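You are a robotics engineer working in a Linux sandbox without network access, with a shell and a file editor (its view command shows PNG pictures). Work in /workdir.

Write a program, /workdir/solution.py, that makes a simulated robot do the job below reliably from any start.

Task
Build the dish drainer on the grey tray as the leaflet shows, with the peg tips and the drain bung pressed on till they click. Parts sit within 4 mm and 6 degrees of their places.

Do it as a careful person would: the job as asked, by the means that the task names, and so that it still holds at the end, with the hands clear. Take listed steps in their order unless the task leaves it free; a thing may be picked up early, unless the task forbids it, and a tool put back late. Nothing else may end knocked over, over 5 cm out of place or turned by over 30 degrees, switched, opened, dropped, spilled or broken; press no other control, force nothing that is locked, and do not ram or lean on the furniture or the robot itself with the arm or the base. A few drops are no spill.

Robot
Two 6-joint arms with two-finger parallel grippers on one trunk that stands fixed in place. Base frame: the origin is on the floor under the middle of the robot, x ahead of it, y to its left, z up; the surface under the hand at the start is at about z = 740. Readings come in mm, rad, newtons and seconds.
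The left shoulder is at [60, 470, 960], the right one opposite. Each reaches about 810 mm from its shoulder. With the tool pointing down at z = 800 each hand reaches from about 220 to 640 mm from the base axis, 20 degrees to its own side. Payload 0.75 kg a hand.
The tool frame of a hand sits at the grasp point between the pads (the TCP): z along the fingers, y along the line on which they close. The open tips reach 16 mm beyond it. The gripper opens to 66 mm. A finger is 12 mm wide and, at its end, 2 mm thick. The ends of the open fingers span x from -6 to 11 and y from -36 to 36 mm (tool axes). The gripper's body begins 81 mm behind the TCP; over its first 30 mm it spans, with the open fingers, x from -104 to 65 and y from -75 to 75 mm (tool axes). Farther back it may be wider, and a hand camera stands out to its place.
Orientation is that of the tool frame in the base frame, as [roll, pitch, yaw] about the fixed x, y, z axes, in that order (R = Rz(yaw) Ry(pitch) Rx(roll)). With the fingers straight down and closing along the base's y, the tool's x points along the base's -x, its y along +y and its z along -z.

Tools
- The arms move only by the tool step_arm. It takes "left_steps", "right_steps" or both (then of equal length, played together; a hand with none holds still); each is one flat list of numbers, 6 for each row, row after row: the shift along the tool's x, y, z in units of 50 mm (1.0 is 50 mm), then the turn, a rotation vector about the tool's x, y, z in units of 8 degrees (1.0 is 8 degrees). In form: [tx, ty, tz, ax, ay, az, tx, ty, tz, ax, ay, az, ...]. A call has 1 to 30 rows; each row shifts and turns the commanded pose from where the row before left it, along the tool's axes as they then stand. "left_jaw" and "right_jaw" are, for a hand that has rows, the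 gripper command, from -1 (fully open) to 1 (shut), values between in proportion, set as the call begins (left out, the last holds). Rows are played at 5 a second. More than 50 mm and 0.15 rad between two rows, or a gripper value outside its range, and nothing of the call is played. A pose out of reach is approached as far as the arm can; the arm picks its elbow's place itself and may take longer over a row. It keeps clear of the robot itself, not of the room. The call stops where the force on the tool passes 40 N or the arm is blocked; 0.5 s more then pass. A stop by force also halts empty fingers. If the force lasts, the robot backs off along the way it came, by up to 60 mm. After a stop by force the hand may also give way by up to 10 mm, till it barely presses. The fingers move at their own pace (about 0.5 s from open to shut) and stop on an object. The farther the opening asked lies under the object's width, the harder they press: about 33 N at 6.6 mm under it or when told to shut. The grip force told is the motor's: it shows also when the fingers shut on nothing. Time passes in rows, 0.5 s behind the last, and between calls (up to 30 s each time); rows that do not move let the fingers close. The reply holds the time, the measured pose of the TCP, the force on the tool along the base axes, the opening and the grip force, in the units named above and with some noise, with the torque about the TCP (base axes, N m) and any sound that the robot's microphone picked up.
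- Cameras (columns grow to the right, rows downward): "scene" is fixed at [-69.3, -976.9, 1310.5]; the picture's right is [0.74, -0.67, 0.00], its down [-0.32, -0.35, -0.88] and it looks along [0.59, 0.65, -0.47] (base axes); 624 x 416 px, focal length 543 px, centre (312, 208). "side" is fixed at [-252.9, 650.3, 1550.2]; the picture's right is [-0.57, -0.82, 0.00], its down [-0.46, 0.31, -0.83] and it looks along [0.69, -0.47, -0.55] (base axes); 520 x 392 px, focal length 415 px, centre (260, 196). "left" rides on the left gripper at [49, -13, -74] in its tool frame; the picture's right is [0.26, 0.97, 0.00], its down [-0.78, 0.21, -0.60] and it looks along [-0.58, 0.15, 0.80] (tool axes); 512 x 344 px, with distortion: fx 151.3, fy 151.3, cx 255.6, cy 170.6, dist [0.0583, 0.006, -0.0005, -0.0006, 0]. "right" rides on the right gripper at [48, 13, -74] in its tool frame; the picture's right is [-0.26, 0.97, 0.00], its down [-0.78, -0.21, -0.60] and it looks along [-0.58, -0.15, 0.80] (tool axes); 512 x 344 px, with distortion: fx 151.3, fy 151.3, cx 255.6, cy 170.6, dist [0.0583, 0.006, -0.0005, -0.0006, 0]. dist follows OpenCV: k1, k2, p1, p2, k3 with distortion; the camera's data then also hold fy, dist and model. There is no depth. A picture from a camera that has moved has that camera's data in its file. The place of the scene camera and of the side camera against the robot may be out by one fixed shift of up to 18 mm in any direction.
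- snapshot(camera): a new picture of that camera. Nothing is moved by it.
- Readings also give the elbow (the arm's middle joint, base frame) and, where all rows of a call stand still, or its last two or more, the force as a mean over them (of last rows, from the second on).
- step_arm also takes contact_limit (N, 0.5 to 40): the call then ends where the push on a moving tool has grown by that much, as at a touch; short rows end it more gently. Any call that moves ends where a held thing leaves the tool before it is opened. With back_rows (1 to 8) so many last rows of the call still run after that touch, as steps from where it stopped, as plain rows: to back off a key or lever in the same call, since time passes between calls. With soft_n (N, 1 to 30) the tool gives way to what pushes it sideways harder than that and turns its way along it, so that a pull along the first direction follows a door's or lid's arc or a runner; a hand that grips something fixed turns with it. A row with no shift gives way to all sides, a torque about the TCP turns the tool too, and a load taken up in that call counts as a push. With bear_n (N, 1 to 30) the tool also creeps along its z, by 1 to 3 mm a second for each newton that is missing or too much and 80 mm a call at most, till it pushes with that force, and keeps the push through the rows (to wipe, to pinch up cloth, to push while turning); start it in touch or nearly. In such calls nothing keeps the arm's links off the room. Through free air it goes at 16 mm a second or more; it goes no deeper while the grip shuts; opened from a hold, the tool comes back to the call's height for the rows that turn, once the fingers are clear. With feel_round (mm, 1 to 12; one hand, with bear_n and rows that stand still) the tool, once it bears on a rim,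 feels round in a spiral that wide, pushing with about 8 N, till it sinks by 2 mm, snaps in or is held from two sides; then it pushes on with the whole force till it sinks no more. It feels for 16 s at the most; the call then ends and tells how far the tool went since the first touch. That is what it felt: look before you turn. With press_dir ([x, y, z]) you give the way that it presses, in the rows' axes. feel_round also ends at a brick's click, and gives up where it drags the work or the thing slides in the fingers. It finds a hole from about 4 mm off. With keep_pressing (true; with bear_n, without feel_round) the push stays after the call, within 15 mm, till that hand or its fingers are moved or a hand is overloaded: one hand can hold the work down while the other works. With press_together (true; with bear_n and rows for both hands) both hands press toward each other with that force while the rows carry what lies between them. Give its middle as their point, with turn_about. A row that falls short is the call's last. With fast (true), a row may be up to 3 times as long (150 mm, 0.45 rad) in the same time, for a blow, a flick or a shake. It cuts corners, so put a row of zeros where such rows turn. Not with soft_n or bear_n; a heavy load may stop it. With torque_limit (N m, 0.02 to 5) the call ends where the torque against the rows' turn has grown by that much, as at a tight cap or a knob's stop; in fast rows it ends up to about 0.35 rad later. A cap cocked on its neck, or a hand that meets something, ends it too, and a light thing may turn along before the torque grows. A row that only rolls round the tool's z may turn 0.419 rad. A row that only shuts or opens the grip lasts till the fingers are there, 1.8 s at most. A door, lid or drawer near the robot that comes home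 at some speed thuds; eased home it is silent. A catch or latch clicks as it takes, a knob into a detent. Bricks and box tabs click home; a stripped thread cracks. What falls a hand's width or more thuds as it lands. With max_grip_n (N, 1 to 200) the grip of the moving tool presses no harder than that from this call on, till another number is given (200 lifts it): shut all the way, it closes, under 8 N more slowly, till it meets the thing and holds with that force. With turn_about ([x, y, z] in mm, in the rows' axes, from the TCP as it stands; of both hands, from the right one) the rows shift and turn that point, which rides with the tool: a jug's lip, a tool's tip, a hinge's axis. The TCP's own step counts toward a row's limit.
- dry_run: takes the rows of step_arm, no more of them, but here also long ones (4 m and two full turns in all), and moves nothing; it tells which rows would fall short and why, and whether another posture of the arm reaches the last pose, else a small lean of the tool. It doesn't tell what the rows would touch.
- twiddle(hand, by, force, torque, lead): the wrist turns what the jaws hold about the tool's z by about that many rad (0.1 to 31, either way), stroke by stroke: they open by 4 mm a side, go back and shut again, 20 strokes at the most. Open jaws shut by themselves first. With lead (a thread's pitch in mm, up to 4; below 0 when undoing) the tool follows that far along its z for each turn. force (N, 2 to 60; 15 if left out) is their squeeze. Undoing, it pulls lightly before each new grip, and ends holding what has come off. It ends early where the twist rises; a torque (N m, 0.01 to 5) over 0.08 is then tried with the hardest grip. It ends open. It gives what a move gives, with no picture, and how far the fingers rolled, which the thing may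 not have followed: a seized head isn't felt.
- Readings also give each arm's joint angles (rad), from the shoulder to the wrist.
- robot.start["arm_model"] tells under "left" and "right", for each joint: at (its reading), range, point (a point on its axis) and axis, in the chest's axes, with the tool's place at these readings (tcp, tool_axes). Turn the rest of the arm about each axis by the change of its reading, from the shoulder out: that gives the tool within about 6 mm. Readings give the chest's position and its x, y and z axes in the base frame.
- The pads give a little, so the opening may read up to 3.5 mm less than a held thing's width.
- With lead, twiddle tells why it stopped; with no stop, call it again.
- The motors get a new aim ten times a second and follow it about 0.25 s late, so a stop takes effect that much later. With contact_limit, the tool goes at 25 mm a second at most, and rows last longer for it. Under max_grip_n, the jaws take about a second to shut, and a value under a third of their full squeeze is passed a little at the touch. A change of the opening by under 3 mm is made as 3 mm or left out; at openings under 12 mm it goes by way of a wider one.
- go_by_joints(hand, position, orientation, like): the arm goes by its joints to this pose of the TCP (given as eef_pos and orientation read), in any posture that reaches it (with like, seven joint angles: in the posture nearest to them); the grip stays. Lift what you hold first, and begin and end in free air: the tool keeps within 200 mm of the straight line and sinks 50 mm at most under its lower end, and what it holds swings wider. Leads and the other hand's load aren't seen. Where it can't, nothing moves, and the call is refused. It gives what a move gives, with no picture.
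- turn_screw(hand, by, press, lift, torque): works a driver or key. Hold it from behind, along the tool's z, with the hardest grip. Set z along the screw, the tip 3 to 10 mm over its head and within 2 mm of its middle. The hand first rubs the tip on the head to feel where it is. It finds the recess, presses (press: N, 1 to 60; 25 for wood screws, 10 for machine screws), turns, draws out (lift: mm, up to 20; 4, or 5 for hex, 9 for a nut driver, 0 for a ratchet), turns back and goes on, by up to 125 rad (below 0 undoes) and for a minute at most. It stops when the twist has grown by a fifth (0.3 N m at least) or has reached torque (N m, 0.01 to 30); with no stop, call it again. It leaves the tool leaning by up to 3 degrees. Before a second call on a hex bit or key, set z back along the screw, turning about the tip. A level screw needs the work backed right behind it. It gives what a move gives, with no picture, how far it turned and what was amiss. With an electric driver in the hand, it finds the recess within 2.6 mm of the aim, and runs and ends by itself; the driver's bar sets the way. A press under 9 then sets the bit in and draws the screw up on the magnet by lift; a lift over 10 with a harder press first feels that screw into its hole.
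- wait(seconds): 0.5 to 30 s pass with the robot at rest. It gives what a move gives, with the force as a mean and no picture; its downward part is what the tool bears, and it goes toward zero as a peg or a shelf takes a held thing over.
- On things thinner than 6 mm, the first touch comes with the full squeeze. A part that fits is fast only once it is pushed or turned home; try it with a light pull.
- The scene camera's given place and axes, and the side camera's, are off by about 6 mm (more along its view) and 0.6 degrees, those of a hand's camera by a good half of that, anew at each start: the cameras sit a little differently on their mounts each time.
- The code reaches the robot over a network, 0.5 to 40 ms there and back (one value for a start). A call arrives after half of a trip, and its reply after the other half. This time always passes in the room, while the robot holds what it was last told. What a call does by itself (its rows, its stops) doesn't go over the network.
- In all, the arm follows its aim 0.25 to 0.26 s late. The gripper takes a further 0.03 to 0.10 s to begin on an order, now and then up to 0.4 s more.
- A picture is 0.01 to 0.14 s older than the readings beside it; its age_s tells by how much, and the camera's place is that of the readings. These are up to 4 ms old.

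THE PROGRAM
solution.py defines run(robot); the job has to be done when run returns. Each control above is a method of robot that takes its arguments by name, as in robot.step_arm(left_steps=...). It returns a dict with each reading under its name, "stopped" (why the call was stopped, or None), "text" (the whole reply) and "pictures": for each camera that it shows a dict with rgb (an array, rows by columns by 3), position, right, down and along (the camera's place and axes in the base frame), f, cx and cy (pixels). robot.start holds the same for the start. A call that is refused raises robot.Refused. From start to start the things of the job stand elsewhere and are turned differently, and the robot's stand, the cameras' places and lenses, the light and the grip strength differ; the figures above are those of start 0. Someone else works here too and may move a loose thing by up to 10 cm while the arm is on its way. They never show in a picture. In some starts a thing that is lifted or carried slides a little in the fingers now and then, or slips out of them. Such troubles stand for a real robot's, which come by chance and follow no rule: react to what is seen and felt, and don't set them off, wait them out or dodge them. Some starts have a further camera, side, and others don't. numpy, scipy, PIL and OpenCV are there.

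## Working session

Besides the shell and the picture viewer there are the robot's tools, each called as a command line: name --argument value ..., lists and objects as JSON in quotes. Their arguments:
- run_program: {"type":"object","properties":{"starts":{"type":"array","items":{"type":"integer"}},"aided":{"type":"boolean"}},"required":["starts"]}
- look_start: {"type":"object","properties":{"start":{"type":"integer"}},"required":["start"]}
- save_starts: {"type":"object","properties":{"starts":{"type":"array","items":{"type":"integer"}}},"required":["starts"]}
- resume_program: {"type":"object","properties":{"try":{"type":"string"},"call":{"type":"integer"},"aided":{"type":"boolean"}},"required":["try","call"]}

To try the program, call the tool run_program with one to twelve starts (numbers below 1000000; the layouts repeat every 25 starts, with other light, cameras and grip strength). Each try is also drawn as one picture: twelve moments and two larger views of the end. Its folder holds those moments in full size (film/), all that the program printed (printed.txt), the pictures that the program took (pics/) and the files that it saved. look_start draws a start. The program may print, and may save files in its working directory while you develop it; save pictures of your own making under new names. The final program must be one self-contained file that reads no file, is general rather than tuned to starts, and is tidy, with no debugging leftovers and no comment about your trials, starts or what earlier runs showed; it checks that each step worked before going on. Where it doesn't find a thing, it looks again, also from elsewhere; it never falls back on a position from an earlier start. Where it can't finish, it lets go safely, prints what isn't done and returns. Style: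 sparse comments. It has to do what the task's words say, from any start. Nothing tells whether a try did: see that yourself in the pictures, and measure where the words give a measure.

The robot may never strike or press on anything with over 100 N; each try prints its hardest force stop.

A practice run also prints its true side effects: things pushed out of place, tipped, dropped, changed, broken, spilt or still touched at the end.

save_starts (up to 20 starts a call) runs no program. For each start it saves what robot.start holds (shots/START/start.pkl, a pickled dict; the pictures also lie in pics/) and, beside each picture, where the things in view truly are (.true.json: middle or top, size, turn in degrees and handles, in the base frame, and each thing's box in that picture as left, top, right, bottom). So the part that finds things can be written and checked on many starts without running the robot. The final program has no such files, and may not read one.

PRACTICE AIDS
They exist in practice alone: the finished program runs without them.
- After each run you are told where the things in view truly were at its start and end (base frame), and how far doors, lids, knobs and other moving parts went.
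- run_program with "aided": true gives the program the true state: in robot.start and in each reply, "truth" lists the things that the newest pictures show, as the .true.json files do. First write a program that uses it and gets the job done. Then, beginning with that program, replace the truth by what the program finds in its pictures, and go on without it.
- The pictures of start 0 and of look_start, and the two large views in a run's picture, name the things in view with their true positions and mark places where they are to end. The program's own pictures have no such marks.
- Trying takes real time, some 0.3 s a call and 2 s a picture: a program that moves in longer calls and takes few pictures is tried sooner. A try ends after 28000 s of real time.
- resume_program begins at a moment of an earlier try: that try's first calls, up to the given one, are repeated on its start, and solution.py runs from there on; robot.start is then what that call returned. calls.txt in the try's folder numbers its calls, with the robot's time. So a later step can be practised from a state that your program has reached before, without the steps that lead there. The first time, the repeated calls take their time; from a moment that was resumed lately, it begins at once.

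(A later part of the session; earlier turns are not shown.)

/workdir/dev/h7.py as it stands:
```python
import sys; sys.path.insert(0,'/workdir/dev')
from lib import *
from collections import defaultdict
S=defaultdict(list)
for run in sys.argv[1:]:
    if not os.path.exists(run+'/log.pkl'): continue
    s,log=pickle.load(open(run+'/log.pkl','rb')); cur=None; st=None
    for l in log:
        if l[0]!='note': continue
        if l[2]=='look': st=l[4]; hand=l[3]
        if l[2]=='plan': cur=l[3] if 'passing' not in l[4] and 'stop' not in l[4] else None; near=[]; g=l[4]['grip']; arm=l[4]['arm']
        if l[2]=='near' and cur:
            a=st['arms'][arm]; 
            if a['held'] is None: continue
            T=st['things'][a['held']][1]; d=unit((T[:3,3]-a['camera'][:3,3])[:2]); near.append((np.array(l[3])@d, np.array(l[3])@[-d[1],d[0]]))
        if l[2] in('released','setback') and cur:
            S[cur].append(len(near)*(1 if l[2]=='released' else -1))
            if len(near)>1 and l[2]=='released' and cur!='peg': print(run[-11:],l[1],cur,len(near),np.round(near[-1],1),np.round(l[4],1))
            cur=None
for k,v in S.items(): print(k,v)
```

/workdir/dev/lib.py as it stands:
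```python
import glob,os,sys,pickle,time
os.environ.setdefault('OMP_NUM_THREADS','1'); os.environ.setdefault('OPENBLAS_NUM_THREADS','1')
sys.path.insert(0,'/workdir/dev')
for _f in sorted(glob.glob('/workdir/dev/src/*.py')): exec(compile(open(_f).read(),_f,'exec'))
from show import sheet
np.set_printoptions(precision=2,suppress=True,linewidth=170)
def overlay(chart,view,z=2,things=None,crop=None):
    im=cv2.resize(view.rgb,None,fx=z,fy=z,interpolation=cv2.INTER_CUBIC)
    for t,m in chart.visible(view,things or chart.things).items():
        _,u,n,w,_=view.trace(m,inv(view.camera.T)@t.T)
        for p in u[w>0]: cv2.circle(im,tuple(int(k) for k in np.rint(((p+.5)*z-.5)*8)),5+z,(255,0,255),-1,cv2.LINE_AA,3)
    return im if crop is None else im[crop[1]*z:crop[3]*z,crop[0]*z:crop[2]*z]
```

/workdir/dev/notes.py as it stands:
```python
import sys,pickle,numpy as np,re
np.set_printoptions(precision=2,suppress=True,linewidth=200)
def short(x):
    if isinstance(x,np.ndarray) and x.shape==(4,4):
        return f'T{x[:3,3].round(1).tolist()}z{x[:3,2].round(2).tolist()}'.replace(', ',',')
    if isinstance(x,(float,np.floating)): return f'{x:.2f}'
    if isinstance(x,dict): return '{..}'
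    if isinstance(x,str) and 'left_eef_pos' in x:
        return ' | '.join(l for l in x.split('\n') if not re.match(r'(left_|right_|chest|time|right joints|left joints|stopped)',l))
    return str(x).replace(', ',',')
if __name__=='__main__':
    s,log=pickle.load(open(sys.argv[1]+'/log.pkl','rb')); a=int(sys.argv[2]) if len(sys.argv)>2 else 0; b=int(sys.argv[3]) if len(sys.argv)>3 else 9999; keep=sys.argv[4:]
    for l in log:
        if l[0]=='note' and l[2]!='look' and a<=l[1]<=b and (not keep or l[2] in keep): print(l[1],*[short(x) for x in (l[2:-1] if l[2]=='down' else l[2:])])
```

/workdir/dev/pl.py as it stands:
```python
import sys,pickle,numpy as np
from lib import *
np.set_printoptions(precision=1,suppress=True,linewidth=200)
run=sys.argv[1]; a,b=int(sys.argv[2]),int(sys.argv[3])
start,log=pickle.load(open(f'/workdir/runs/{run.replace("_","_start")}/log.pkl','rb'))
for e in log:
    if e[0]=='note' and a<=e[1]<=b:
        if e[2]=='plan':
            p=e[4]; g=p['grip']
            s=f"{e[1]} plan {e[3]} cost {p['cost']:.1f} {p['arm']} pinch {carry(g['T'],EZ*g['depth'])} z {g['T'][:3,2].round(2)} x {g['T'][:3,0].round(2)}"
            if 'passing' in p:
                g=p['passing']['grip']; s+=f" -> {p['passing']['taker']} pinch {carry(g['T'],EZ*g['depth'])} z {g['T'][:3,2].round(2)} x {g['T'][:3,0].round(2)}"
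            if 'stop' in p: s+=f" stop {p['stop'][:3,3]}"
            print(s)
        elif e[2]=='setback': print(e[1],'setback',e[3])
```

run_program --starts '[151,153,154,156,158,160,163,167,168,171,173,174]'

```text
start 151: the program ran to its end; ended at 1186 s after 843 calls; force stops 0; side effects: drainer hoop0 is still touched; picture: runs/016_start151/film.png
truly, at the start (base frame, mm): drainer tray middle [476.0, -207.0, 761.0], turned -10.0 degrees; hoop rail middle [474.0, -383.0, 761.0], turned 2.0 degrees; hoop rail middle [476.0, -438.0, 761.0], turned 2.0 degrees; peg rail middle [478.0, -496.0, 762.0], turned 2.0 degrees; plate hoop middle [536.0, 220.0, 800.0], turned -88.0 degrees; plate hoop middle [538.0, 186.0, 800.0], turned -88.0 degrees; plate hoop middle [539.0, 152.0, 800.0], turned -88.0 degrees; plate hoop middle [540.0, 118.0, 800.0], turned -88.0 degrees; plate hoop middle [542.0, 84.0, 800.0], turned -88.0 degrees; plate hoop middle [543.0, 51.0, 800.0], turned -88.0 degrees; glass peg middle [411.0, 195.0, 813.0], turned -88.0 degrees; glass peg middle [414.0, 131.0, 813.0], turned -88.0 degrees; glass peg middle [416.0, 66.0, 813.0], turned -88.0 degrees; cutlery cup middle [642.0, -564.0, 786.0], turned 158.0 degrees; lift out strainer middle [326.0, -565.0, 795.0], turned -159.0 degrees; peg tip middle [345.0, 232.0, 759.0], turned -129.0 degrees
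truly, at the end (base frame, mm): drainer tray middle [460.0, -210.0, 761.0], turned -13.0 degrees; hoop rail middle [407.0, -275.0, 766.0], turned -13.0 degrees; hoop rail middle [429.0, -181.0, 766.0], turned -13.0 degrees; peg rail middle [479.0, -132.0, 767.0], turned -13.0 degrees; plate hoop middle [393.0, -37.0, 895.0], turned -113.0 degrees; plate hoop middle [366.0, -216.0, 801.0], turned -13.0 degrees; plate hoop middle [401.0, -224.0, 801.0], turned 167.0 degrees; plate hoop middle [432.0, -232.0, 801.0], turned 167.0 degrees; plate hoop middle [468.0, -240.0, 801.0], turned 167.0 degrees; plate hoop middle [502.0, -248.0, 801.0], turned 167.0 degrees; glass peg middle [411.0, 195.0, 813.0], turned -88.0 degrees; glass peg middle [413.0, 130.0, 813.0], turned -88.0 degrees; glass peg middle [416.0, 65.0, 813.0], turned -88.0 degrees; cutlery cup middle [575.0, -543.0, 786.0], turned 163.0 degrees; lift out strainer middle [326.0, -565.0, 795.0], turned -159.0 degrees; peg tip middle [345.0, 232.0, 759.0], turned -129.0 degrees
stopped early
done 8 setbacks 10 calls 843 cpu 206 wall 1897

start 153: the program ran to its end; ended at 977 s after 596 calls; force stops 0; side effects: none; picture: runs/016_start153/film.png
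truly, at the start (base frame, mm): drainer tray middle [470.0, -260.0, 761.0], turned -90.0 degrees; hoop rail middle [470.0, -465.0, 761.0], turned 0.0 degrees; hoop rail middle [470.0, -521.0, 761.0], turned 0.0 degrees; peg rail middle [507.0, -582.0, 762.0], turned -8.0 degrees; plate hoop middle [556.0, 135.0, 800.0], turned -90.0 degrees; plate hoop middle [556.0, 101.0, 800.0], turned -90.0 degrees; plate hoop middle [556.0, 67.0, 800.0], turned -90.0 degrees; plate hoop middle [556.0, 33.0, 800.0], turned -90.0 degrees; plate hoop middle [556.0, -1.0, 800.0], turned -90.0 degrees; plate hoop middle [556.0, -35.0, 800.0], turned -90.0 degrees; glass peg middle [430.0, 115.0, 813.0], turned -90.0 degrees; glass peg middle [430.0, 50.0, 813.0], turned -90.0 degrees; glass peg middle [430.0, -15.0, 813.0], turned -90.0 degrees; cutlery cup middle [604.0, -665.0, 786.0], turned -123.0 degrees; lift out strainer middle [369.0, -673.0, 795.0], turned -138.0 degrees; peg tip middle [290.0, -125.0, 749.0], turned -84.0 degrees
truly, at the end (base frame, mm): drainer tray middle [463.0, -271.0, 761.0], turned -88.0 degrees; hoop rail middle [386.0, -236.0, 766.0], turned 92.0 degrees; hoop rail middle [482.0, -234.0, 766.0], turned 92.0 degrees; peg rail middle [543.0, -268.0, 767.0], turned 92.0 degrees; plate hoop middle [556.0, 135.0, 800.0], turned -90.0 degrees; plate hoop middle [556.0, 104.0, 800.0], turned -90.0 degrees; plate hoop middle [518.0, 86.0, 812.0], turned -96.0 degrees; plate hoop middle [434.0, -219.0, 801.0], turned 91.0 degrees; plate hoop middle [432.0, -184.0, 801.0], turned -88.0 degrees; plate hoop middle [431.0, -151.0, 801.0], turned -88.0 degrees; glass peg middle [430.0, 115.0, 813.0], turned -90.0 degrees; glass peg middle [430.0, 50.0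, 813.0], turned -90.0 degrees; glass peg middle [430.0, -15.0, 813.0], turned -90.0 degrees; cutlery cup middle [604.0, -665.0, 786.0], turned -123.0 degrees; lift out strainer middle [369.0, -673.0, 795.0], turned -138.0 degrees; peg tip middle [290.0, -125.0, 749.0], turned -84.0 degrees
stopped early
done 6 setbacks 10 calls 596 cpu 198 wall 1427

start 154: the program ran to its end; ended at 1260 s after 895 calls; force stops 0; side effects: none; picture: runs/016_start154/film.png
truly, at the start (base frame, mm): drainer tray middle [464.0, -211.0, 761.0], turned -90.0 degrees; hoop rail middle [463.0, -416.0, 761.0], turned 0.0 degrees; hoop rail middle [462.0, -472.0, 761.0], turned 0.0 degrees; peg rail middle [462.0, -530.0, 762.0], turned 0.0 degrees; plate hoop middle [554.0, 183.0, 800.0], turned -90.0 degrees; plate hoop middle [553.0, 149.0, 800.0], turned -90.0 degrees; plate hoop middle [553.0, 115.0, 800.0], turned -90.0 degrees; plate hoop middle [553.0, 81.0, 800.0], turned -90.0 degrees; plate hoop middle [553.0, 47.0, 800.0], turned -90.0 degrees; plate hoop middle [552.0, 13.0, 800.0], turned -90.0 degrees; glass peg middle [427.0, 164.0, 813.0], turned -90.0 degrees; glass peg middle [427.0, 99.0, 813.0], turned -90.0 degrees; glass peg middle [426.0, 34.0, 813.0], turned -90.0 degrees; cutlery cup middle [617.0, -625.0, 786.0], turned -20.0 degrees; lift out strainer middle [307.0, -351.0, 795.0], turned -18.0 degrees; peg tip middle [315.0, 198.0, 759.0], turned -172.0 degrees
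truly, at the end (base frame, mm): drainer tray middle [461.0, -209.0, 761.0], turned -90.0 degrees; hoop rail middle [385.0, -172.0, 766.0], turned 90.0 degrees; hoop rail middle [481.0, -173.0, 766.0], turned 90.0 degrees; peg rail middle [541.0, -211.0, 767.0], turned -90.0 degrees; plate hoop middle [434.0, -258.0, 801.0], turned -91.0 degrees; plate hoop middle [433.0, -223.0, 801.0], turned 89.0 degrees; plate hoop middle [433.0, -189.0, 801.0], turned 89.0 degrees; plate hoop middle [433.0, -158.0, 801.0], turned 89.0 degrees; plate hoop middle [433.0, -122.0, 801.0], turned 90.0 degrees; plate hoop middle [434.0, -90.0, 801.0], turned -91.0 degrees; glass peg middle [540.0, -296.0, 814.0], turned 147.0 degrees; glass peg middle [541.0, -210.0, 814.0], turned -76.0 degrees; glass peg middle [542.0, -125.0, 814.0], turned -73.0 degrees; cutlery cup middle [403.0, -326.0, 791.0], turned 70.0 degrees; lift out strainer middle [403.0, -325.0, 804.0], turned -19.0 degrees; peg tip middle [540.0, -296.0, 870.0], turned -16.0 degrees
done 18 setbacks 0 calls 895 cpu 220 wall 2119

start 156: the program ran to its end; ended at 1370 s after 932 calls; force stops 0; side effects: none; picture: runs/016_start156/film.png
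truly, at the start (base frame, mm): drainer tray middle [432.0, -70.0, 761.0], turned -172.0 degrees; hoop rail middle [422.0, -319.0, 761.0], turned 1.0 degrees; hoop rail middle [424.0, -375.0, 761.0], turned 1.0 degrees; peg rail middle [425.0, -433.0, 762.0], turned 1.0 degrees; plate hoop middle [493.0, 283.0, 800.0], turned -89.0 degrees; plate hoop middle [494.0, 249.0, 800.0], turned -89.0 degrees; plate hoop middle [495.0, 215.0, 800.0], turned -89.0 degrees; plate hoop middle [495.0, 181.0, 800.0], turned -89.0 degrees; plate hoop middle [496.0, 147.0, 800.0], turned -89.0 degrees; plate hoop middle [497.0, 113.0, 800.0], turned -89.0 degrees; glass peg middle [367.0, 260.0, 813.0], turned -89.0 degrees; glass peg middle [369.0, 195.0, 813.0], turned -89.0 degrees; glass peg middle [371.0, 130.0, 813.0], turned -89.0 degrees; cutlery cup middle [527.0, -506.0, 786.0], turned -89.0 degrees; lift out strainer middle [279.0, -495.0, 795.0], turned 158.0 degrees; peg tip middle [267.0, 228.0, 759.0], turned -162.0 degrees
truly, at the end (base frame, mm): drainer tray middle [430.0, -68.0, 761.0], turned -173.0 degrees; hoop rail middle [469.0, -83.0, 766.0], turned -173.0 degrees; hoop rail middle [456.0, 12.0, 766.0], turned -172.0 degrees; peg rail middle [440.0, -148.0, 767.0], turned 8.0 degrees; plate hoop middle [378.0, -47.0, 801.0], turned -172.0 degrees; plate hoop middle [415.0, -42.0, 801.0], turned -172.0 degrees; plate hoop middle [445.0, -37.0, 801.0], turned -172.0 degrees; plate hoop middle [479.0, -33.0, 801.0], turned -173.0 degrees; plate hoop middle [512.0, -28.0, 801.0], turned -172.0 degrees; plate hoop middle [546.0, -24.0, 801.0], turned -173.0 degrees; glass peg middle [357.0, -160.0, 814.0], turned -54.0 degrees; glass peg middle [441.0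, -148.0, 814.0], turned -6.0 degrees; glass peg middle [525.0, -136.0, 814.0], turned -82.0 degrees; cutlery cup middle [306.0, -25.0, 791.0], turned -21.0 degrees; lift out strainer middle [306.0, -24.0, 804.0], turned 15.0 degrees; peg tip middle [441.0, -148.0, 870.0], turned 27.0 degrees
done 18 setbacks 1 calls 932 cpu 208 wall 2319

start 158: the program ran to its end; ended at 802 s after 558 calls; force stops 0; side effects: drainer hoop0 is still touched; drainer hoop0 does not stay where it was left; picture: runs/016_start158/film.png
truly, at the start (base frame, mm): drainer tray middle [470.0, -160.0, 761.0], turned -90.0 degrees; hoop rail middle [470.0, -365.0, 761.0], turned 0.0 degrees; hoop rail middle [470.0, -421.0, 761.0], turned 0.0 degrees; peg rail middle [470.0, -479.0, 762.0], turned 0.0 degrees; plate hoop middle [556.0, 235.0, 800.0], turned -90.0 degrees; plate hoop middle [556.0, 201.0, 800.0], turned -90.0 degrees; plate hoop middle [556.0, 167.0, 800.0], turned -90.0 degrees; plate hoop middle [556.0, 133.0, 800.0], turned -90.0 degrees; plate hoop middle [556.0, 99.0, 800.0], turned -90.0 degrees; plate hoop middle [556.0, 65.0, 800.0], turned -90.0 degrees; glass peg middle [430.0, 215.0, 813.0], turned -90.0 degrees; glass peg middle [430.0, 150.0, 813.0], turned -90.0 degrees; glass peg middle [430.0, 85.0, 813.0], turned -90.0 degrees; cutlery cup middle [657.0, -553.0, 781.0], turned -114.0 degrees; lift out strainer middle [470.0, -555.0, 795.0], turned -90.0 degrees; peg tip middle [380.0, 54.0, 759.0], turned -158.0 degrees
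truly, at the end (base frame, mm): drainer tray middle [468.0, -161.0, 761.0], turned -90.0 degrees; hoop rail middle [487.0, -125.0, 766.0], turned 90.0 degrees; hoop rail middle [392.0, -125.0, 766.0], turned 91.0 degrees; peg rail middle [548.0, -160.0, 767.0], turned -90.0 degrees; plate hoop middle [468.0, -242.0, 816.0], turned -61.0 degrees; plate hoop middle [440.0, -178.0, 801.0], turned 90.0 degrees; plate hoop middle [440.0, -140.0, 801.0], turned 90.0 degrees; plate hoop middle [439.0, -108.0, 801.0], turned 90.0 degrees; plate hoop middle [439.0, -73.0, 801.0], turned 90.0 degrees; plate hoop middle [439.0, -40.0, 801.0], turned -90.0 degrees; glass peg middle [429.0, 215.0, 813.0], turned -90.0 degrees; glass peg middle [430.0, 150.0, 813.0], turned -90.0 degrees; glass peg middle [430.0, 85.0, 813.0], turned -90.0 degrees; cutlery cup middle [657.0, -553.0, 781.0], turned -114.0 degrees; lift out strainer middle [470.0, -555.0, 795.0], turned -90.0 degrees; peg tip middle [380.0, 54.0, 759.0], turned -158.0 degrees
stopped early
done 8 setbacks 10 calls 558 cpu 156 wall 1342

start 160: the program ran to its end; ended at 1452 s after 1096 calls; force stops 0; side effects: none; picture: runs/016_start160/film.png
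truly, at the start (base frame, mm): drainer tray middle [477.0, -266.0, 761.0], turned -90.0 degrees; hoop rail middle [276.0, -279.0, 751.0], turned 87.0 degrees; hoop rail middle [504.0, -535.0, 761.0], turned 177.0 degrees; peg rail middle [478.0, -585.0, 762.0], turned 0.0 degrees; plate hoop middle [561.0, 130.0, 800.0], turned -90.0 degrees; plate hoop middle [561.0, 96.0, 800.0], turned -90.0 degrees; plate hoop middle [562.0, 62.0, 800.0], turned -90.0 degrees; plate hoop middle [562.0, 28.0, 800.0], turned -90.0 degrees; plate hoop middle [562.0, -6.0, 800.0], turned -90.0 degrees; plate hoop middle [562.0, -40.0, 800.0], turned -90.0 degrees; glass peg middle [435.0, 109.0, 813.0], turned -90.0 degrees; glass peg middle [436.0, 44.0, 813.0], turned -90.0 degrees; glass peg middle [436.0, -21.0, 813.0], turned -90.0 degrees; cutlery cup middle [640.0, -666.0, 786.0], turned -71.0 degrees; lift out strainer middle [410.0, -662.0, 795.0], turned -3.0 degrees; peg tip middle [317.0, -71.0, 759.0], turned 167.0 degrees
truly, at the end (base frame, mm): drainer tray middle [471.0, -264.0, 761.0], turned -90.0 degrees; hoop rail middle [395.0, -227.0, 766.0], turned 90.0 degrees; hoop rail middle [490.0, -227.0, 766.0], turned 90.0 degrees; peg rail middle [550.0, -264.0, 767.0], turned 90.0 degrees; plate hoop middle [442.0, -312.0, 801.0], turned -91.0 degrees; plate hoop middle [442.0, -278.0, 801.0], turned 90.0 degrees; plate hoop middle [442.0, -244.0, 801.0], turned -90.0 degrees; plate hoop middle [443.0, -210.0, 801.0], turned -90.0 degrees; plate hoop middle [443.0, -176.0, 801.0], turned -90.0 degrees; plate hoop middle [442.0, -142.0, 801.0], turned -91.0 degrees; glass peg middle [550.0, -348.0, 814.0], turned -91.0 degrees; glass peg middle [550.0, -264.0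, 814.0], turned -62.0 degrees; glass peg middle [551.0, -178.0, 814.0], turned -109.0 degrees; cutlery cup middle [411.0, -381.0, 791.0], turned 49.0 degrees; lift out strainer middle [412.0, -381.0, 804.0], turned 43.0 degrees; peg tip middle [551.0, -178.0, 870.0], turned -165.0 degrees
done 18 setbacks 4 calls 1096 cpu 226 wall 2454

start 163: the program ran to its end; ended at 1256 s after 884 calls; force stops 0; side effects: none; picture: runs/016_start163/film.png
truly, at the start (base frame, mm): drainer tray middle [440.0, -194.0, 761.0], turned 1.0 degrees; hoop rail middle [470.0, -365.0, 761.0], turned 0.0 degrees; hoop rail middle [281.0, -523.0, 751.0], turned -90.0 degrees; peg rail middle [470.0, -479.0, 762.0], turned 0.0 degrees; plate hoop middle [556.0, 235.0, 800.0], turned -90.0 degrees; plate hoop middle [556.0, 201.0, 800.0], turned -90.0 degrees; plate hoop middle [556.0, 167.0, 800.0], turned -90.0 degrees; plate hoop middle [556.0, 133.0, 800.0], turned -90.0 degrees; plate hoop middle [556.0, 99.0, 800.0], turned -90.0 degrees; plate hoop middle [556.0, 65.0, 800.0], turned -90.0 degrees; glass peg middle [430.0, 215.0, 813.0], turned -90.0 degrees; glass peg middle [430.0, 150.0, 813.0], turned -90.0 degrees; glass peg middle [430.0, 85.0, 813.0], turned -90.0 degrees; cutlery cup middle [613.0, -545.0, 786.0], turned -97.0 degrees; lift out strainer middle [470.0, -555.0, 795.0], turned -90.0 degrees; peg tip middle [316.0, 147.0, 759.0], turned 10.0 degrees
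truly, at the end (base frame, mm): drainer tray middle [439.0, -197.0, 761.0], turned 1.0 degrees; hoop rail middle [403.0, -273.0, 766.0], turned 1.0 degrees; hoop rail middle [403.0, -177.0, 766.0], turned -179.0 degrees; peg rail middle [437.0, -117.0, 767.0], turned 1.0 degrees; plate hoop middle [288.0, -222.0, 780.0], turned 177.0 degrees; plate hoop middle [355.0, -226.0, 801.0], turned 0.0 degrees; plate hoop middle [386.0, -225.0, 801.0], turned -180.0 degrees; plate hoop middle [419.0, -225.0, 801.0], turned -180.0 degrees; plate hoop middle [453.0, -225.0, 801.0], turned -180.0 degrees; plate hoop middle [487.0, -224.0, 801.0], turned -180.0 degrees; glass peg middle [429.0, 213.0, 813.0], turned -90.0 degrees; glass peg middle [430.0, 148.0, 813.0], turned -90.0 degrees; glass peg middle [430.0, 83.0, 813.0], turned -90.0 degrees; cutlery cup middle [613.0, -545.0, 786.0], turned -97.0 degrees; lift out strainer middle [470.0, -555.0, 795.0], turned -90.0 degrees; peg tip middle [316.0, 147.0, 759.0], turned 10.0 degrees
stopped early
done 8 setbacks 10 calls 884 cpu 242 wall 2002

start 167: the program ran to its end; ended at 1114 s after 836 calls; force stops 0; side effects: none; picture: runs/016_start167/film.png
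truly, at the start (base frame, mm): drainer tray middle [474.0, -258.0, 761.0], turned -91.0 degrees; hoop rail middle [471.0, -463.0, 761.0], turned -1.0 degrees; hoop rail middle [470.0, -519.0, 761.0], turned -1.0 degrees; peg rail middle [453.0, -581.0, 762.0], turned -176.0 degrees; plate hoop middle [566.0, 135.0, 800.0], turned -91.0 degrees; plate hoop middle [566.0, 101.0, 800.0], turned -91.0 degrees; plate hoop middle [565.0, 67.0, 800.0], turned -91.0 degrees; plate hoop middle [565.0, 33.0, 800.0], turned -91.0 degrees; plate hoop middle [564.0, -1.0, 800.0], turned -91.0 degrees; plate hoop middle [564.0, -35.0, 800.0], turned -91.0 degrees; glass peg middle [440.0, 117.0, 813.0], turned -91.0 degrees; glass peg middle [439.0, 52.0, 813.0], turned -91.0 degrees; glass peg middle [438.0, -13.0, 813.0], turned -91.0 degrees; cutlery cup middle [655.0, -646.0, 781.0], turned 106.0 degrees; lift out strainer middle [398.0, -662.0, 795.0], turned -49.0 degrees; peg tip middle [274.0, -62.0, 749.0], turned 130.0 degrees
truly, at the end (base frame, mm): drainer tray middle [470.0, -261.0, 761.0], turned -91.0 degrees; hoop rail middle [394.0, -223.0, 766.0], turned 89.0 degrees; hoop rail middle [490.0, -224.0, 766.0], turned 89.0 degrees; peg rail middle [550.0, -262.0, 767.0], turned -91.0 degrees; plate hoop middle [441.0, -308.0, 801.0], turned -91.0 degrees; plate hoop middle [441.0, -274.0, 801.0], turned 89.0 degrees; plate hoop middle [441.0, -240.0, 801.0], turned -91.0 degrees; plate hoop middle [442.0, -206.0, 801.0], turned -91.0 degrees; plate hoop middle [442.0, -172.0, 801.0], turned -91.0 degrees; plate hoop middle [443.0, -138.0, 801.0], turned -91.0 degrees; glass peg middle [548.0, -348.0, 814.0], turned -76.0 degrees; glass peg middle [549.0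, -263.0, 814.0], turned -76.0 degrees; glass peg middle [551.0, -177.0, 814.0], turned -103.0 degrees; cutlery cup middle [409.0, -378.0, 791.0], turned -119.0 degrees; lift out strainer middle [408.0, -378.0, 804.0], turned -5.0 degrees; peg tip middle [549.0, -263.0, 870.0], turned -136.0 degrees
done 18 setbacks 0 calls 836 cpu 181 wall 1950

start 168: the program ran to its end; ended at 1654 s after 891 calls; force stops 0; side effects: drainer tip0 on the floor; drainer tip2 on the floor; picture: runs/016_start168/film.png
truly, at the start (base frame, mm): drainer tray middle [437.0, -250.0, 761.0], turned 89.0 degrees; hoop rail middle [470.0, -465.0, 761.0], turned 0.0 degrees; hoop rail middle [470.0, -521.0, 761.0], turned 0.0 degrees; peg rail middle [470.0, -579.0, 762.0], turned 0.0 degrees; plate hoop middle [556.0, 135.0, 800.0], turned -90.0 degrees; plate hoop middle [556.0, 101.0, 800.0], turned -90.0 degrees; plate hoop middle [556.0, 67.0, 800.0], turned -90.0 degrees; plate hoop middle [556.0, 33.0, 800.0], turned -90.0 degrees; plate hoop middle [556.0, -1.0, 800.0], turned -90.0 degrees; plate hoop middle [556.0, -35.0, 800.0], turned -90.0 degrees; glass peg middle [430.0, 115.0, 813.0], turned -90.0 degrees; glass peg middle [430.0, 50.0, 813.0], turned -90.0 degrees; glass peg middle [430.0, -15.0, 813.0], turned -90.0 degrees; cutlery cup middle [601.0, -659.0, 786.0], turned 77.0 degrees; lift out strainer middle [381.0, -640.0, 795.0], turned -154.0 degrees; peg tip middle [293.0, 89.0, 749.0], turned 90.0 degrees
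truly, at the end (base frame, mm): drainer tray middle [436.0, -250.0, 761.0], turned 89.0 degrees; hoop rail middle [511.0, -287.0, 766.0], turned 89.0 degrees; hoop rail middle [415.0, -285.0, 766.0], turned 89.0 degrees; peg rail middle [356.0, -249.0, 767.0], turned 89.0 degrees; plate hoop middle [461.0, -371.0, 801.0], turned -91.0 degrees; plate hoop middle [461.0, -337.0, 801.0], turned 89.0 degrees; plate hoop middle [462.0, -304.0, 801.0], turned 89.0 degrees; plate hoop middle [463.0, -269.0, 801.0], turned -91.0 degrees; plate hoop middle [464.0, -235.0, 801.0], turned -91.0 degrees; plate hoop middle [464.0, -199.0, 801.0], turned -91.0 degrees; glass peg middle [240.0, 375.0, 803.0], turned -31.0 degrees; glass peg middle [302.0, 354.0, 803.0], turned -31.0 degrees; glass peg middle [291.0, 405.0, 768.0], turned 38.0 degrees; cutlery cup middle [601.0, -659.0, 786.0], turned 77.0 degrees; lift out strainer middle [381.0, -640.0, 795.0], turned -154.0 degrees; peg tip middle [387.0, -62.0, 759.0], turned 103.0 degrees
stopped early
done 9 setbacks 10 calls 891 cpu 389 wall 2278

start 171: the program ran to its end; ended at 1482 s after 1042 calls; force stops 0; side effects: none; picture: runs/016_start171/film.png
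truly, at the start (base frame, mm): drainer tray middle [473.0, -158.0, 761.0], turned -91.0 degrees; hoop rail middle [471.0, -363.0, 761.0], turned -1.0 degrees; hoop rail middle [293.0, -325.0, 751.0], turned -90.0 degrees; peg rail middle [469.0, -477.0, 762.0], turned -1.0 degrees; plate hoop middle [564.0, 235.0, 800.0], turned -91.0 degrees; plate hoop middle [564.0, 202.0, 800.0], turned -91.0 degrees; plate hoop middle [564.0, 168.0, 800.0], turned -91.0 degrees; plate hoop middle [563.0, 134.0, 800.0], turned -91.0 degrees; plate hoop middle [563.0, 100.0, 800.0], turned -91.0 degrees; plate hoop middle [562.0, 66.0, 800.0], turned -91.0 degrees; glass peg middle [438.0, 217.0, 813.0], turned -91.0 degrees; glass peg middle [437.0, 152.0, 813.0], turned -91.0 degrees; glass peg middle [437.0, 87.0, 813.0], turned -91.0 degrees; cutlery cup middle [653.0, -562.0, 782.0], turned -51.0 degrees; lift out strainer middle [312.0, -564.0, 795.0], turned -17.0 degrees; peg tip middle [328.0, 169.0, 759.0], turned 51.0 degrees
truly, at the end (base frame, mm): drainer tray middle [473.0, -159.0, 761.0], turned -91.0 degrees; hoop rail middle [492.0, -122.0, 766.0], turned -91.0 degrees; hoop rail middle [396.0, -121.0, 766.0], turned -91.0 degrees; peg rail middle [552.0, -160.0, 767.0], turned -91.0 degrees; plate hoop middle [443.0, -206.0, 801.0], turned 90.0 degrees; plate hoop middle [443.0, -173.0, 801.0], turned 90.0 degrees; plate hoop middle [444.0, -138.0, 801.0], turned 89.0 degrees; plate hoop middle [444.0, -105.0, 801.0], turned 90.0 degrees; plate hoop middle [445.0, -71.0, 801.0], turned 90.0 degrees; plate hoop middle [446.0, -37.0, 801.0], turned 89.0 degrees; glass peg middle [552.0, -244.0, 814.0], turned 36.0 degrees; glass peg middle [552.0, -160.0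, 814.0], turned -76.0 degrees; glass peg middle [553.0, -75.0, 814.0], turned -102.0 degrees; cutlery cup middle [412.0, -277.0, 791.0], turned 88.0 degrees; lift out strainer middle [411.0, -277.0, 804.0], turned 27.0 degrees; peg tip middle [552.0, -160.0, 870.0], turned -12.0 degrees
done 18 setbacks 3 calls 1042 cpu 216 wall 2494

start 173: the program ran to its end; ended at 1753 s after 1270 calls; force stops 0; side effects: none; picture: runs/016_start173/film.png
truly, at the start (base frame, mm): drainer tray middle [513.0, -181.0, 761.0], turned 90.0 degrees; hoop rail middle [520.0, -365.0, 761.0], turned 0.0 degrees; hoop rail middle [520.0, -421.0, 761.0], turned 0.0 degrees; peg rail middle [520.0, -479.0, 762.0], turned 0.0 degrees; plate hoop middle [606.0, 235.0, 800.0], turned -90.0 degrees; plate hoop middle [606.0, 201.0, 800.0], turned -90.0 degrees; plate hoop middle [606.0, 167.0, 800.0], turned -90.0 degrees; plate hoop middle [606.0, 133.0, 800.0], turned -90.0 degrees; plate hoop middle [606.0, 99.0, 800.0], turned -90.0 degrees; plate hoop middle [606.0, 65.0, 800.0], turned -90.0 degrees; glass peg middle [480.0, 215.0, 813.0], turned -90.0 degrees; glass peg middle [480.0, 150.0, 813.0], turned -90.0 degrees; glass peg middle [480.0, 85.0, 813.0], turned -90.0 degrees; cutlery cup middle [620.0, -555.0, 786.0], turned -90.0 degrees; lift out strainer middle [419.0, -558.0, 795.0], turned 76.0 degrees; peg tip middle [412.0, 31.0, 759.0], turned -91.0 degrees
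truly, at the end (base frame, mm): drainer tray middle [512.0, -175.0, 761.0], turned 89.0 degrees; hoop rail middle [492.0, -210.0, 766.0], turned -91.0 degrees; hoop rail middle [587.0, -211.0, 766.0], turned -91.0 degrees; peg rail middle [433.0, -174.0, 767.0], turned 89.0 degrees; plate hoop middle [538.0, -295.0, 801.0], turned 89.0 degrees; plate hoop middle [538.0, -261.0, 801.0], turned 89.0 degrees; plate hoop middle [539.0, -228.0, 801.0], turned 89.0 degrees; plate hoop middle [540.0, -193.0, 801.0], turned 89.0 degrees; plate hoop middle [541.0, -159.0, 801.0], turned 89.0 degrees; plate hoop middle [541.0, -126.0, 801.0], turned 90.0 degrees; glass peg middle [432.0, -259.0, 814.0], turned -34.0 degrees; glass peg middle [433.0, -174.0, 814.0], turned 33.0 degrees; glass peg middle [434.0, -89.0, 814.0], turned -125.0 degrees; cutlery cup middle [572.0, -57.0, 791.0], turned -45.0 degrees; lift out strainer middle [572.0, -56.0, 804.0], turned 58.0 degrees; peg tip middle [433.0, -174.0, 870.0], turned -91.0 degrees
done 18 setbacks 5 calls 1270 cpu 255 wall 3006

start 174: the program ran to its end; ended at 1238 s after 924 calls; force stops 0; side effects: none; picture: runs/016_start174/film.png
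truly, at the start (base frame, mm): drainer tray middle [463.0, -260.0, 761.0], turned -90.0 degrees; hoop rail middle [462.0, -465.0, 761.0], turned 0.0 degrees; hoop rail middle [277.0, -604.0, 751.0], turned -89.0 degrees; peg rail middle [462.0, -579.0, 762.0], turned 0.0 degrees; plate hoop middle [550.0, 134.0, 800.0], turned -90.0 degrees; plate hoop middle [550.0, 100.0, 800.0], turned -90.0 degrees; plate hoop middle [550.0, 66.0, 800.0], turned -90.0 degrees; plate hoop middle [549.0, 32.0, 800.0], turned -90.0 degrees; plate hoop middle [549.0, -2.0, 800.0], turned -90.0 degrees; plate hoop middle [549.0, -36.0, 800.0], turned -90.0 degrees; glass peg middle [424.0, 115.0, 813.0], turned -90.0 degrees; glass peg middle [423.0, 50.0, 813.0], turned -90.0 degrees; glass peg middle [423.0, -15.0, 813.0], turned -90.0 degrees; cutlery cup middle [582.0, -670.0, 786.0], turned 7.0 degrees; lift out strainer middle [370.0, -656.0, 795.0], turned 133.0 degrees; peg tip middle [334.0, -12.0, 759.0], turned 81.0 degrees
truly, at the end (base frame, mm): drainer tray middle [458.0, -261.0, 761.0], turned -90.0 degrees; hoop rail middle [382.0, -224.0, 766.0], turned 90.0 degrees; hoop rail middle [477.0, -224.0, 766.0], turned 90.0 degrees; peg rail middle [537.0, -262.0, 767.0], turned 90.0 degrees; plate hoop middle [429.0, -311.0, 801.0], turned 90.0 degrees; plate hoop middle [430.0, -275.0, 801.0], turned 90.0 degrees; plate hoop middle [430.0, -241.0, 801.0], turned 90.0 degrees; plate hoop middle [430.0, -205.0, 801.0], turned 90.0 degrees; plate hoop middle [430.0, -176.0, 801.0], turned -90.0 degrees; plate hoop middle [430.0, -139.0, 801.0], turned -90.0 degrees; glass peg middle [537.0, -346.0, 814.0], turned -46.0 degrees; glass peg middle [537.0, -262.0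, 814.0], turned -72.0 degrees; glass peg middle [538.0, -177.0, 814.0], turned -103.0 degrees; cutlery cup middle [398.0, -378.0, 791.0], turned 96.0 degrees; lift out strainer middle [398.0, -378.0, 804.0], turned 177.0 degrees; peg tip middle [537.0, -262.0, 870.0], turned 92.0 degrees
done 18 setbacks 1 calls 924 cpu 198 wall 2136
```

```bash
cd /workdir; cat dev/n.sh; for s in 151 153 156 158 160 163 168 171 173 174; do echo "== $s"; W=100 bash dev/n.sh runs/016_start$s 0 2000 setback error; done
```

```text
#!/bin/bash
python /workdir/dev/notes.py "$@" | sed 's/np.float64//g; s/\([0-9]\.[0-9][0-9]\)[0-9]*/\1/g; s/  */ /g' | cut -c1-${W:-130}
== 151
471 setback the hoop did not go in
670 setback the hoop did not go in
690 setback the grip missed the hoop
711 setback the grip missed the hoop
732 setback the grip missed the hoop
753 setback the grip missed the hoop
774 setback the grip missed the hoop
797 setback the grip missed the hoop
820 setback the grip missed the hoop
843 setback the grip missed the hoop
== 153
180 setback the peg rail slipped out
350 setback the hoop slipped out
427 setback the hoop is caught
454 setback the hoop is caught
478 setback the grip missed the hoop
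505 setback the hoop slipped out
532 setback the hoop is caught
556 setback the grip missed the hoop
572 setback the hoop is not where it was
596 setback the hoop is caught
== 156
585 setback the tray is not where it was
== 158
66 setback the hoop rail slipped out
505 setback the hoop is held badly
516 setback the hoop is held badly
522 setback the hoop is held badly
528 setback the hoop is held badly
534 setback the hoop is held badly
540 setback the hoop is held badly
546 setback the hoop is held badly
552 setback the hoop is held badly
558 setback the hoop is held badly
== 160
162 setback the hoop rail did not go in
726 setback the holder is not where it was
773 setback the holder is not where it was
820 setback the holder is not where it was
== 163
209 setback the peg rail slipped out
329 setback the hoop did not go in
828 setback no hoop can be brought there
836 setback no hoop can be brought there
844 setback no hoop can be brought there
852 setback no hoop can be brought there
860 setback no hoop can be brought there
868 setback no hoop can be brought there
876 setback no hoop can be brought there
884 setback no hoop can be brought there
== 168
68 setback the hoop rail slipped out
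403 setback the holder is not where it was
479 setback the grip missed the hoop
488 setback the hoop slipped out
498 setback the tip is not where it was
727 setback the peg is not where it was
741 setback the peg is not where it was
755 setback the peg is not where it was
825 setback the peg is not where it was
891 setback no peg can be brought there
== 171
601 setback the holder is not where it was
671 setback the holder is not where it was
789 setback the peg is not where it was
== 173
262 setback the tray is not where it was
963 setback the bung is not where it was
980 setback the strainer is not where it was
1095 setback the bung is held badly
1144 setback the bung is held badly
== 174
531 setback the hoop did not go in
```

```bash
cd /workdir; cat dev/h22.py; python dev/h7.py runs/016_start* | cut -c1-260
```

```text
# hoop fits by planned grip: camera place, tries, result, estimated miss once in
import sys; sys.path.insert(0,'/workdir/dev')
from lib import *
import collections
rows=[]
for run in sys.argv[1:]:
    s,log=pickle.load(open(run+'/log.pkl','rb')); cur=None; LK={h:Links(s,h) for h in('left','right')}
    for l in log:
        if l[0]=='call' and 'left_width' in l[4]: rep=l[4]
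        if l[0]!='note': continue
        if l[2]=='look': st=l[4]
        if l[2]=='plan': cur=l[3]=='hoop' and 'passing' not in l[4]; arm=l[4]['arm']; tries=[]; g=l[4]['grip']; first=None
        if l[2]=='near' and cur: tries.append([])
        if l[2]=='down' and cur and tries:
            A=st['arms'][arm]; T=LK[arm].tool(LK[arm].angles(rep,arm)+A['bias'])@inv(A['T'])@st['things'][A['held']][1]
            cam=(inv(T)@A['camera'])[:3,3]; f=np.sign(cam[0]); T=T@pose(turn=EZ*np.pi*(f<0)); cam=cam*[f,f,1]
            if first is None: first=cam; G=inv(T)@LK[arm].tool(LK[arm].angles(rep,arm)+A['bias'])
            holes=np.vstack([carry(t[1],np.array([(x,0,22.) for x in range(-85,86,34)])) for t in st['things'] if t[0]=='hoop rail'])
            feet=carry(T,np.array([(48,0,0.),(-48,0,0)])); e=np.array([(p-holes[np.argmin(norm(holes[:,:2]-p[:2]))])@T[:3,:3] for p in feet])
            tries[-1].append((l[4][2],e*[1,-np.sign(cam[1]),1]))
        if l[2] in('released','setback') and cur:
            if tries and tries[-1]:
                k=[x for x in tries[-1] if x[0]<16]
                pinch=carry(G,EZ*g['depth']); lean=np.arctan2(-G[0,2],-G[2,2])/DEG; roll=np.arcsin(abs(G[2,1]))/DEG
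                rows.append((abs(first[1])/first[2],f"{run[5:8]}_{run.split('start')[1]:>3}:{l[1]:<4} {arm[0]} cam {first.round(0)} pinch x{pinch[0]:4.0f} z{pinch[2]:3.0f} lean{lean:4.0f} roll{roll:3.0f} tries {len(tries)} {l[2][:3]} "+(f"x{k[0][1][:,0].mean():5.1f} y{k[0][1][0,1]:5.1f}{k[0][1][1,1]:5.1f}" if k else '')))
            cur=None
for s,r in sorted(rows): print(f'{s:.2f}',r)
16_start151 525 hoop 5 [-0.1 -2.7] [ 0.1  0.1 -0. ]
16_start154 474 hoop 3 [-1.6 -0. ] [-0.1  0.1 -0.1]
16_start156 489 hoop 3 [-1.6 -0. ] [0. 0. 0.]
16_start160 330 peg rail 2 [0. 0.] [-0.2  0.  -0.1]
16_start160 497 hoop 2 [0. 0.] [-0.1 -0.   0. ]
16_start160 1010 bung 2 [0. 0.] [-0.1  0.   0. ]
16_start163 603 hoop 7 [-0.8  1.4] [0.1 0.  0. ]
16_start163 715 hoop 8 [ 0.8 -1.4] [-0.1 -0.  -0. ]
16_start163 812 hoop 4 [1.6 0.1] [ 0.1  0.  -0. ]
16_start167 582 tip 2 [0. 0.] [ 0. -0. -0.]
16_start167 789 cup 4 [1.6 0. ] [-0.4 -0.1 -0.1]
16_start168 337 hoop 2 [0. 0.] [ 0.  -0.1 -0. ]
16_start171 136 hoop rail 2 [0. 0.] [-0.4  0.   0. ]
16_start171 332 hoop 3 [-1.6  0. ] [-0. -0. -0.]
16_start173 227 peg rail 7 [-0.8  1.4] [-0.2  0.1  0. ]
16_start173 321 hoop 4 [ 1.6 -0. ] [0.  0.2 0. ]
16_start173 394 hoop 3 [-1.6  0.2] [-0.   0.1 -0. ]
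16_start173 850 tip 2 [0. 0.] [ 0. -0.  0.]
16_start173 1259 strainer 2 [0. 0.] [-0.  0.  0.]
16_start174 596 hoop 5 [ 0.2 -2.7] [-0.1 -0.  -0. ]
hoop rail [1, 1, 1, 1, 1, 1, 1, 1, 1, 0, 1, 1, -8, 1, 1, 1, 1, 1, 1, 0, 1, 1, 1, 2, 1, 1, 1, 1]
peg rail [1, 0, 1, 1, 1, 1, 2, 0, 1, 1, 1, 7, 1]
hoop [1, 1, 1, 1, -8, 5, -8, 1, 1, 1, 1, 1, 1, 1, 1, 3, 1, 1, 1, 1, 1, 3, 1, 1, 1, 1, 1, -4, 0, 0, 0, 0, 0, 0, 0, 0, 1, 1, 1, 2, 1, 1, -8, 1, 1, 1, 7, 8, 4, 1, 1, 1, 1, 1, 1, 1, 1, 1, 2, 1, 1, 1, 1, 3, 1, 1, 1, 0, 4, 3, 1, 1, 1, 1, 1, 1, 1, 1, 1, -8, 5]
peg [1, 1, 1, 1, 1, 0, 1, 1, 1, 1, 1, 1, 1, 0, 0, 0, 0, 1, 2, 1, 1, 3, 1, 1, 1, 1]
tip [1, 1, 1, 1, 1, 1, 0, 0, 0, 1, 1, 1, 2, 1, 1, 0, 1, 0, 1, 1, 2, 1, 1, 1, 1, 1]
bung [1, 1, 2, 1, 1, -4, -1, 1, 1]
cup [1, 1, 1, 4, 1, 1, 1]
strainer [1, 1, 1, 1, 1, 2, 1]
```

```bash
cd /workdir; python dev/h22.py runs/016_start* | grep -v "tries 1 " | cut -c1-170; echo; python dev/h22.py runs/016_start* | grep "tries 1 " | awk '{print $1,$3,$5,$6,$7,$8,$9,$10,$11,$12,$13,$14,$15,$16,$17,$18}' | cut -c1-100 | awk 'NR%2'; cd dev; python pl.py 016_151 380 850 | cut -c1-200
```

```text
0.11 016_156:489  r cam [114. -11. 102.] pinch x  16 z 89 lean  66 roll 40 tries 3 rel x  1.1 y  0.2 -0.3
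0.13 016_173:394  r cam [ 31.  20. 149.] pinch x  47 z 51 lean  14 roll  0 tries 3 rel x  1.7 y -1.6 -1.4
0.13 016_168:337  r cam [ 38.  19. 140.] pinch x  50 z 48 lean  17 roll  0 tries 2 rel x -0.2 y  0.9  1.1
0.14 016_163:715  r cam [105.  17. 114.] pinch x  19 z 89 lean  62 roll 60 tries 8 rel x -1.1 y -1.3 -1.4
0.15 016_173:321  r cam [ 79. -13.  83.] pinch x -17 z 88 lean  64 roll 25 tries 4 rel x -1.6 y -0.5 -0.4
0.22 016_163:603  r cam [ 84. -16.  73.] pinch x  -4 z 87 lean  75 roll 20 tries 7 rel x -0.2 y -2.2 -2.3
0.23 016_171:332  r cam [102. -32. 143.] pinch x  18 z 91 lean  29 roll 19 tries 3 rel x  1.1 y  0.2  0.2
0.23 016_151:670  r cam [  4.  36. 159.] pinch x  42 z 81 lean   8 roll 27 tries 8 set x  1.0 y  0.4 -0.2
0.23 016_174:531  r cam [ 96. -31. 133.] pinch x  15 z 87 lean  28 roll 21 tries 8 set 
0.24 016_163:812  r cam [106. -19.  79.] pinch x  20 z 87 lean  74 roll 21 tries 4 rel x -2.1 y -0.3  0.2
0.24 016_151:525  r cam [ 62.  30. 122.] pinch x -15 z 87 lean  54 roll 64 tries 5 rel x -0.0 y -2.1 -1.6
0.25 016_158:505  r cam [  0.  40. 164.] pinch x  42 z 81 lean   8 roll 27 tries 4 set x -0.7 y  3.0  2.4
0.25 016_151:471  r cam [ 60.  30. 124.] pinch x -15 z 88 lean  50 roll 61 tries 8 set 
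0.25 016_160:497  r cam [ 28.  41. 162.] pinch x -18 z 87 lean   1 roll 40 tries 2 rel x  0.9 y  0.4  0.5
0.26 016_154:474  r cam [ 71. -27. 101.] pinch x -19 z 88 lean  61 roll 58 tries 3 rel x  1.8 y  0.1 -0.0
0.28 016_163:329  r cam [ 83. -19.  66.] pinch x  -5 z 82 lean  77 roll 19 tries 8 set 
0.29 016_174:596  r cam [ 93. -39. 135.] pinch x  16 z 86 lean  24 roll 26 tries 5 rel x  0.5 y  1.9  1.6

0.09 r [79. -9. 97.] pinch x -17 z 88 lean 60 roll 0 tries 1
0.18 r [ 85. -14. 78.] pinch x -4 z 88 lean 75 roll 19 tries
0.19 r [ 48. 29. 152.] pinch x -20 z 86 lean 20 roll 41 tries
0.20 r [ 49. 31. 151.] pinch x -19 z 87 lean 20 roll 40 tries
0.21 r [ 52. 33. 159.] pinch x -18 z 89 lean 19 roll 41 tries
0.21 r [ 50. 31. 150.] pinch x -18 z 88 lean 21 roll 41 tries
0.21 r [ 49. 32. 155.] pinch x -19 z 87 lean 22 roll 41 tries
0.21 r [ 52. 34. 159.] pinch x -18 z 89 lean 19 roll 41 tries
0.22 r [ 50. 33. 155.] pinch x -19 z 88 lean 22 roll 41 tries
0.22 r [ 47. 33. 152.] pinch x -18 z 88 lean 20 roll 41 tries
0.22 r [100. -30. 134.] pinch x 16 z 88 lean 33 roll 21 tries 1
0.22 r [103. -30. 135.] pinch x 19 z 88 lean 32 roll 21 tries 1
0.22 r [101. -30. 135.] pinch x 17 z 88 lean 32 roll 21 tries 1
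0.22 r [ 49. 35. 155.] pinch x -18 z 88 lean 19 roll 39 tries
0.23 r [103. -30. 132.] pinch x 18 z 87 lean 32 roll 20 tries 1
0.23 r [101. -30. 131.] pinch x 16 z 86 lean 33 roll 21 tries 1
0.23 r [106. -32. 138.] pinch x 20 z 88 lean 32 roll 21 tries 1
0.23 r [ 49. 36. 155.] pinch x -18 z 88 lean 19 roll 40 tries
0.24 r [ 24. -39. 167.] pinch x -21 z 88 lean -2 roll 21 tries
0.24 r [ 99. -31. 131.] pinch x 17 z 88 lean 30 roll 21 tries
0.24 r [ 65. 37. 154.] pinch x -0 z 90 lean 20 roll 42 tries
0.24 r [ 99. -32. 132.] pinch x 16 z 88 lean 31 roll 21 tries
0.25 r [ 42. 40. 159.] pinch x -18 z 90 lean 14 roll 42 tries
0.25 r [102. -20. 77.] pinch x 17 z 88 lean 75 roll 20 tries 1
0.26 r [ 49. 39. 152.] pinch x -19 z 87 lean 21 roll 41 tries
0.26 r [ 49. 39. 151.] pinch x -18 z 86 lean 19 roll 40 tries
0.27 r [ 29. 45. 167.] pinch x -18 z 88 lean -0 roll 40 tries
0.28 r [ 83. -21. 73.] pinch x -2 z 86 lean 76 roll 21 tries
388 plan hoop cost 7.7 right pinch [15.4 -0.9 88.1] z [ 0.5  0.8 -0.4] x [-0.9  0.4 -0.2]
471 setback the hoop did not go in
475 plan hoop cost 20.1 right pinch [15.5 -0.8 87.5] z [ 0.5  0.8 -0.4] x [-0.9  0.5 -0.2]
525 plan hoop cost 14.9 left pinch [ 0.  0. 88.] z [ 0.5  0.6 -0.7] x [-0.9  0.3 -0.4] -> right pinch [41.2  0.  81.2] z [-0.1 -0.6 -0.8] x [-0.9 -0.3  0.3]
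555 plan hoop cost 9.1 right pinch [42.1  0.4 80.9] z [-0.1 -0.6 -0.8] x [-0.9 -0.3  0.3]
670 setback the hoop did not go in
674 plan hoop cost 18.0 right pinch [45.6  4.5 84.9] z [ 0.1 -0.4 -0.9] x [-0.9 -0.4  0.1] -> left pinch [ 0.  0. 88.] z [ 1.   0.  -0.3] x [-0.3  0.  -1. ]
690 setback the grip missed the hoop
696 plan hoop cost 18.0 right pinch [45.6  4.5 84.9] z [ 0.1 -0.4 -0.9] x [-0.9 -0.4  0.1] -> left pinch [ 0.  0. 88.] z [ 1.   0.  -0.3] x [-0.3  0.  -1. ]
711 setback the grip missed the hoop
717 plan hoop cost 19.2 right pinch [45.6  4.5 84.9] z [ 0.1 -0.4 -0.9] x [-0.9 -0.4  0.1] -> left pinch [ 0.  0. 88.] z [ 1.   0.  -0.3] x [-0.3  0.  -1. ]
732 setback the grip missed the hoop
738 plan hoop cost 19.2 right pinch [45.6  4.6 84.9] z [ 0.1 -0.4 -0.9] x [-0.9 -0.4  0.1] -> left pinch [ 0.  0. 88.] z [ 1.   0.  -0.3] x [-0.3  0.  -1. ]
753 setback the grip missed the hoop
759 plan hoop cost 19.0 right pinch [45.6  4.6 84.9] z [ 0.1 -0.4 -0.9] x [-0.9 -0.4  0.1] -> left pinch [ 0.  0. 88.] z [ 1.   0.  -0.3] x [-0.3  0.  -1. ]
774 setback the grip missed the hoop
780 plan hoop cost 18.1 right pinch [45.6  4.6 84.9] z [ 0.1 -0.4 -0.9] x [-0.9 -0.4  0.1] -> left pinch [ 0.  0. 88.] z [ 1.   0.  -0.3] x [-0.3  0.  -1. ]
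797 setback the grip missed the hoop
803 plan hoop cost 17.8 right pinch [45.6  4.6 84.9] z [ 0.1 -0.4 -0.9] x [-0.9 -0.4  0.1] -> left pinch [ 0.  0. 88.] z [ 1.   0.  -0.3] x [-0.3  0.  -1. ]
820 setback the grip missed the hoop
826 plan hoop cost 19.0 right pinch [45.6  4.6 84.9] z [ 0.1 -0.4 -0.9] x [-0.9 -0.4  0.1] -> left pinch [ 0.  0. 88.] z [ 1.   0.  -0.3] x [-0.3  0.  -1. ]
843 setback the grip missed the hoop
```

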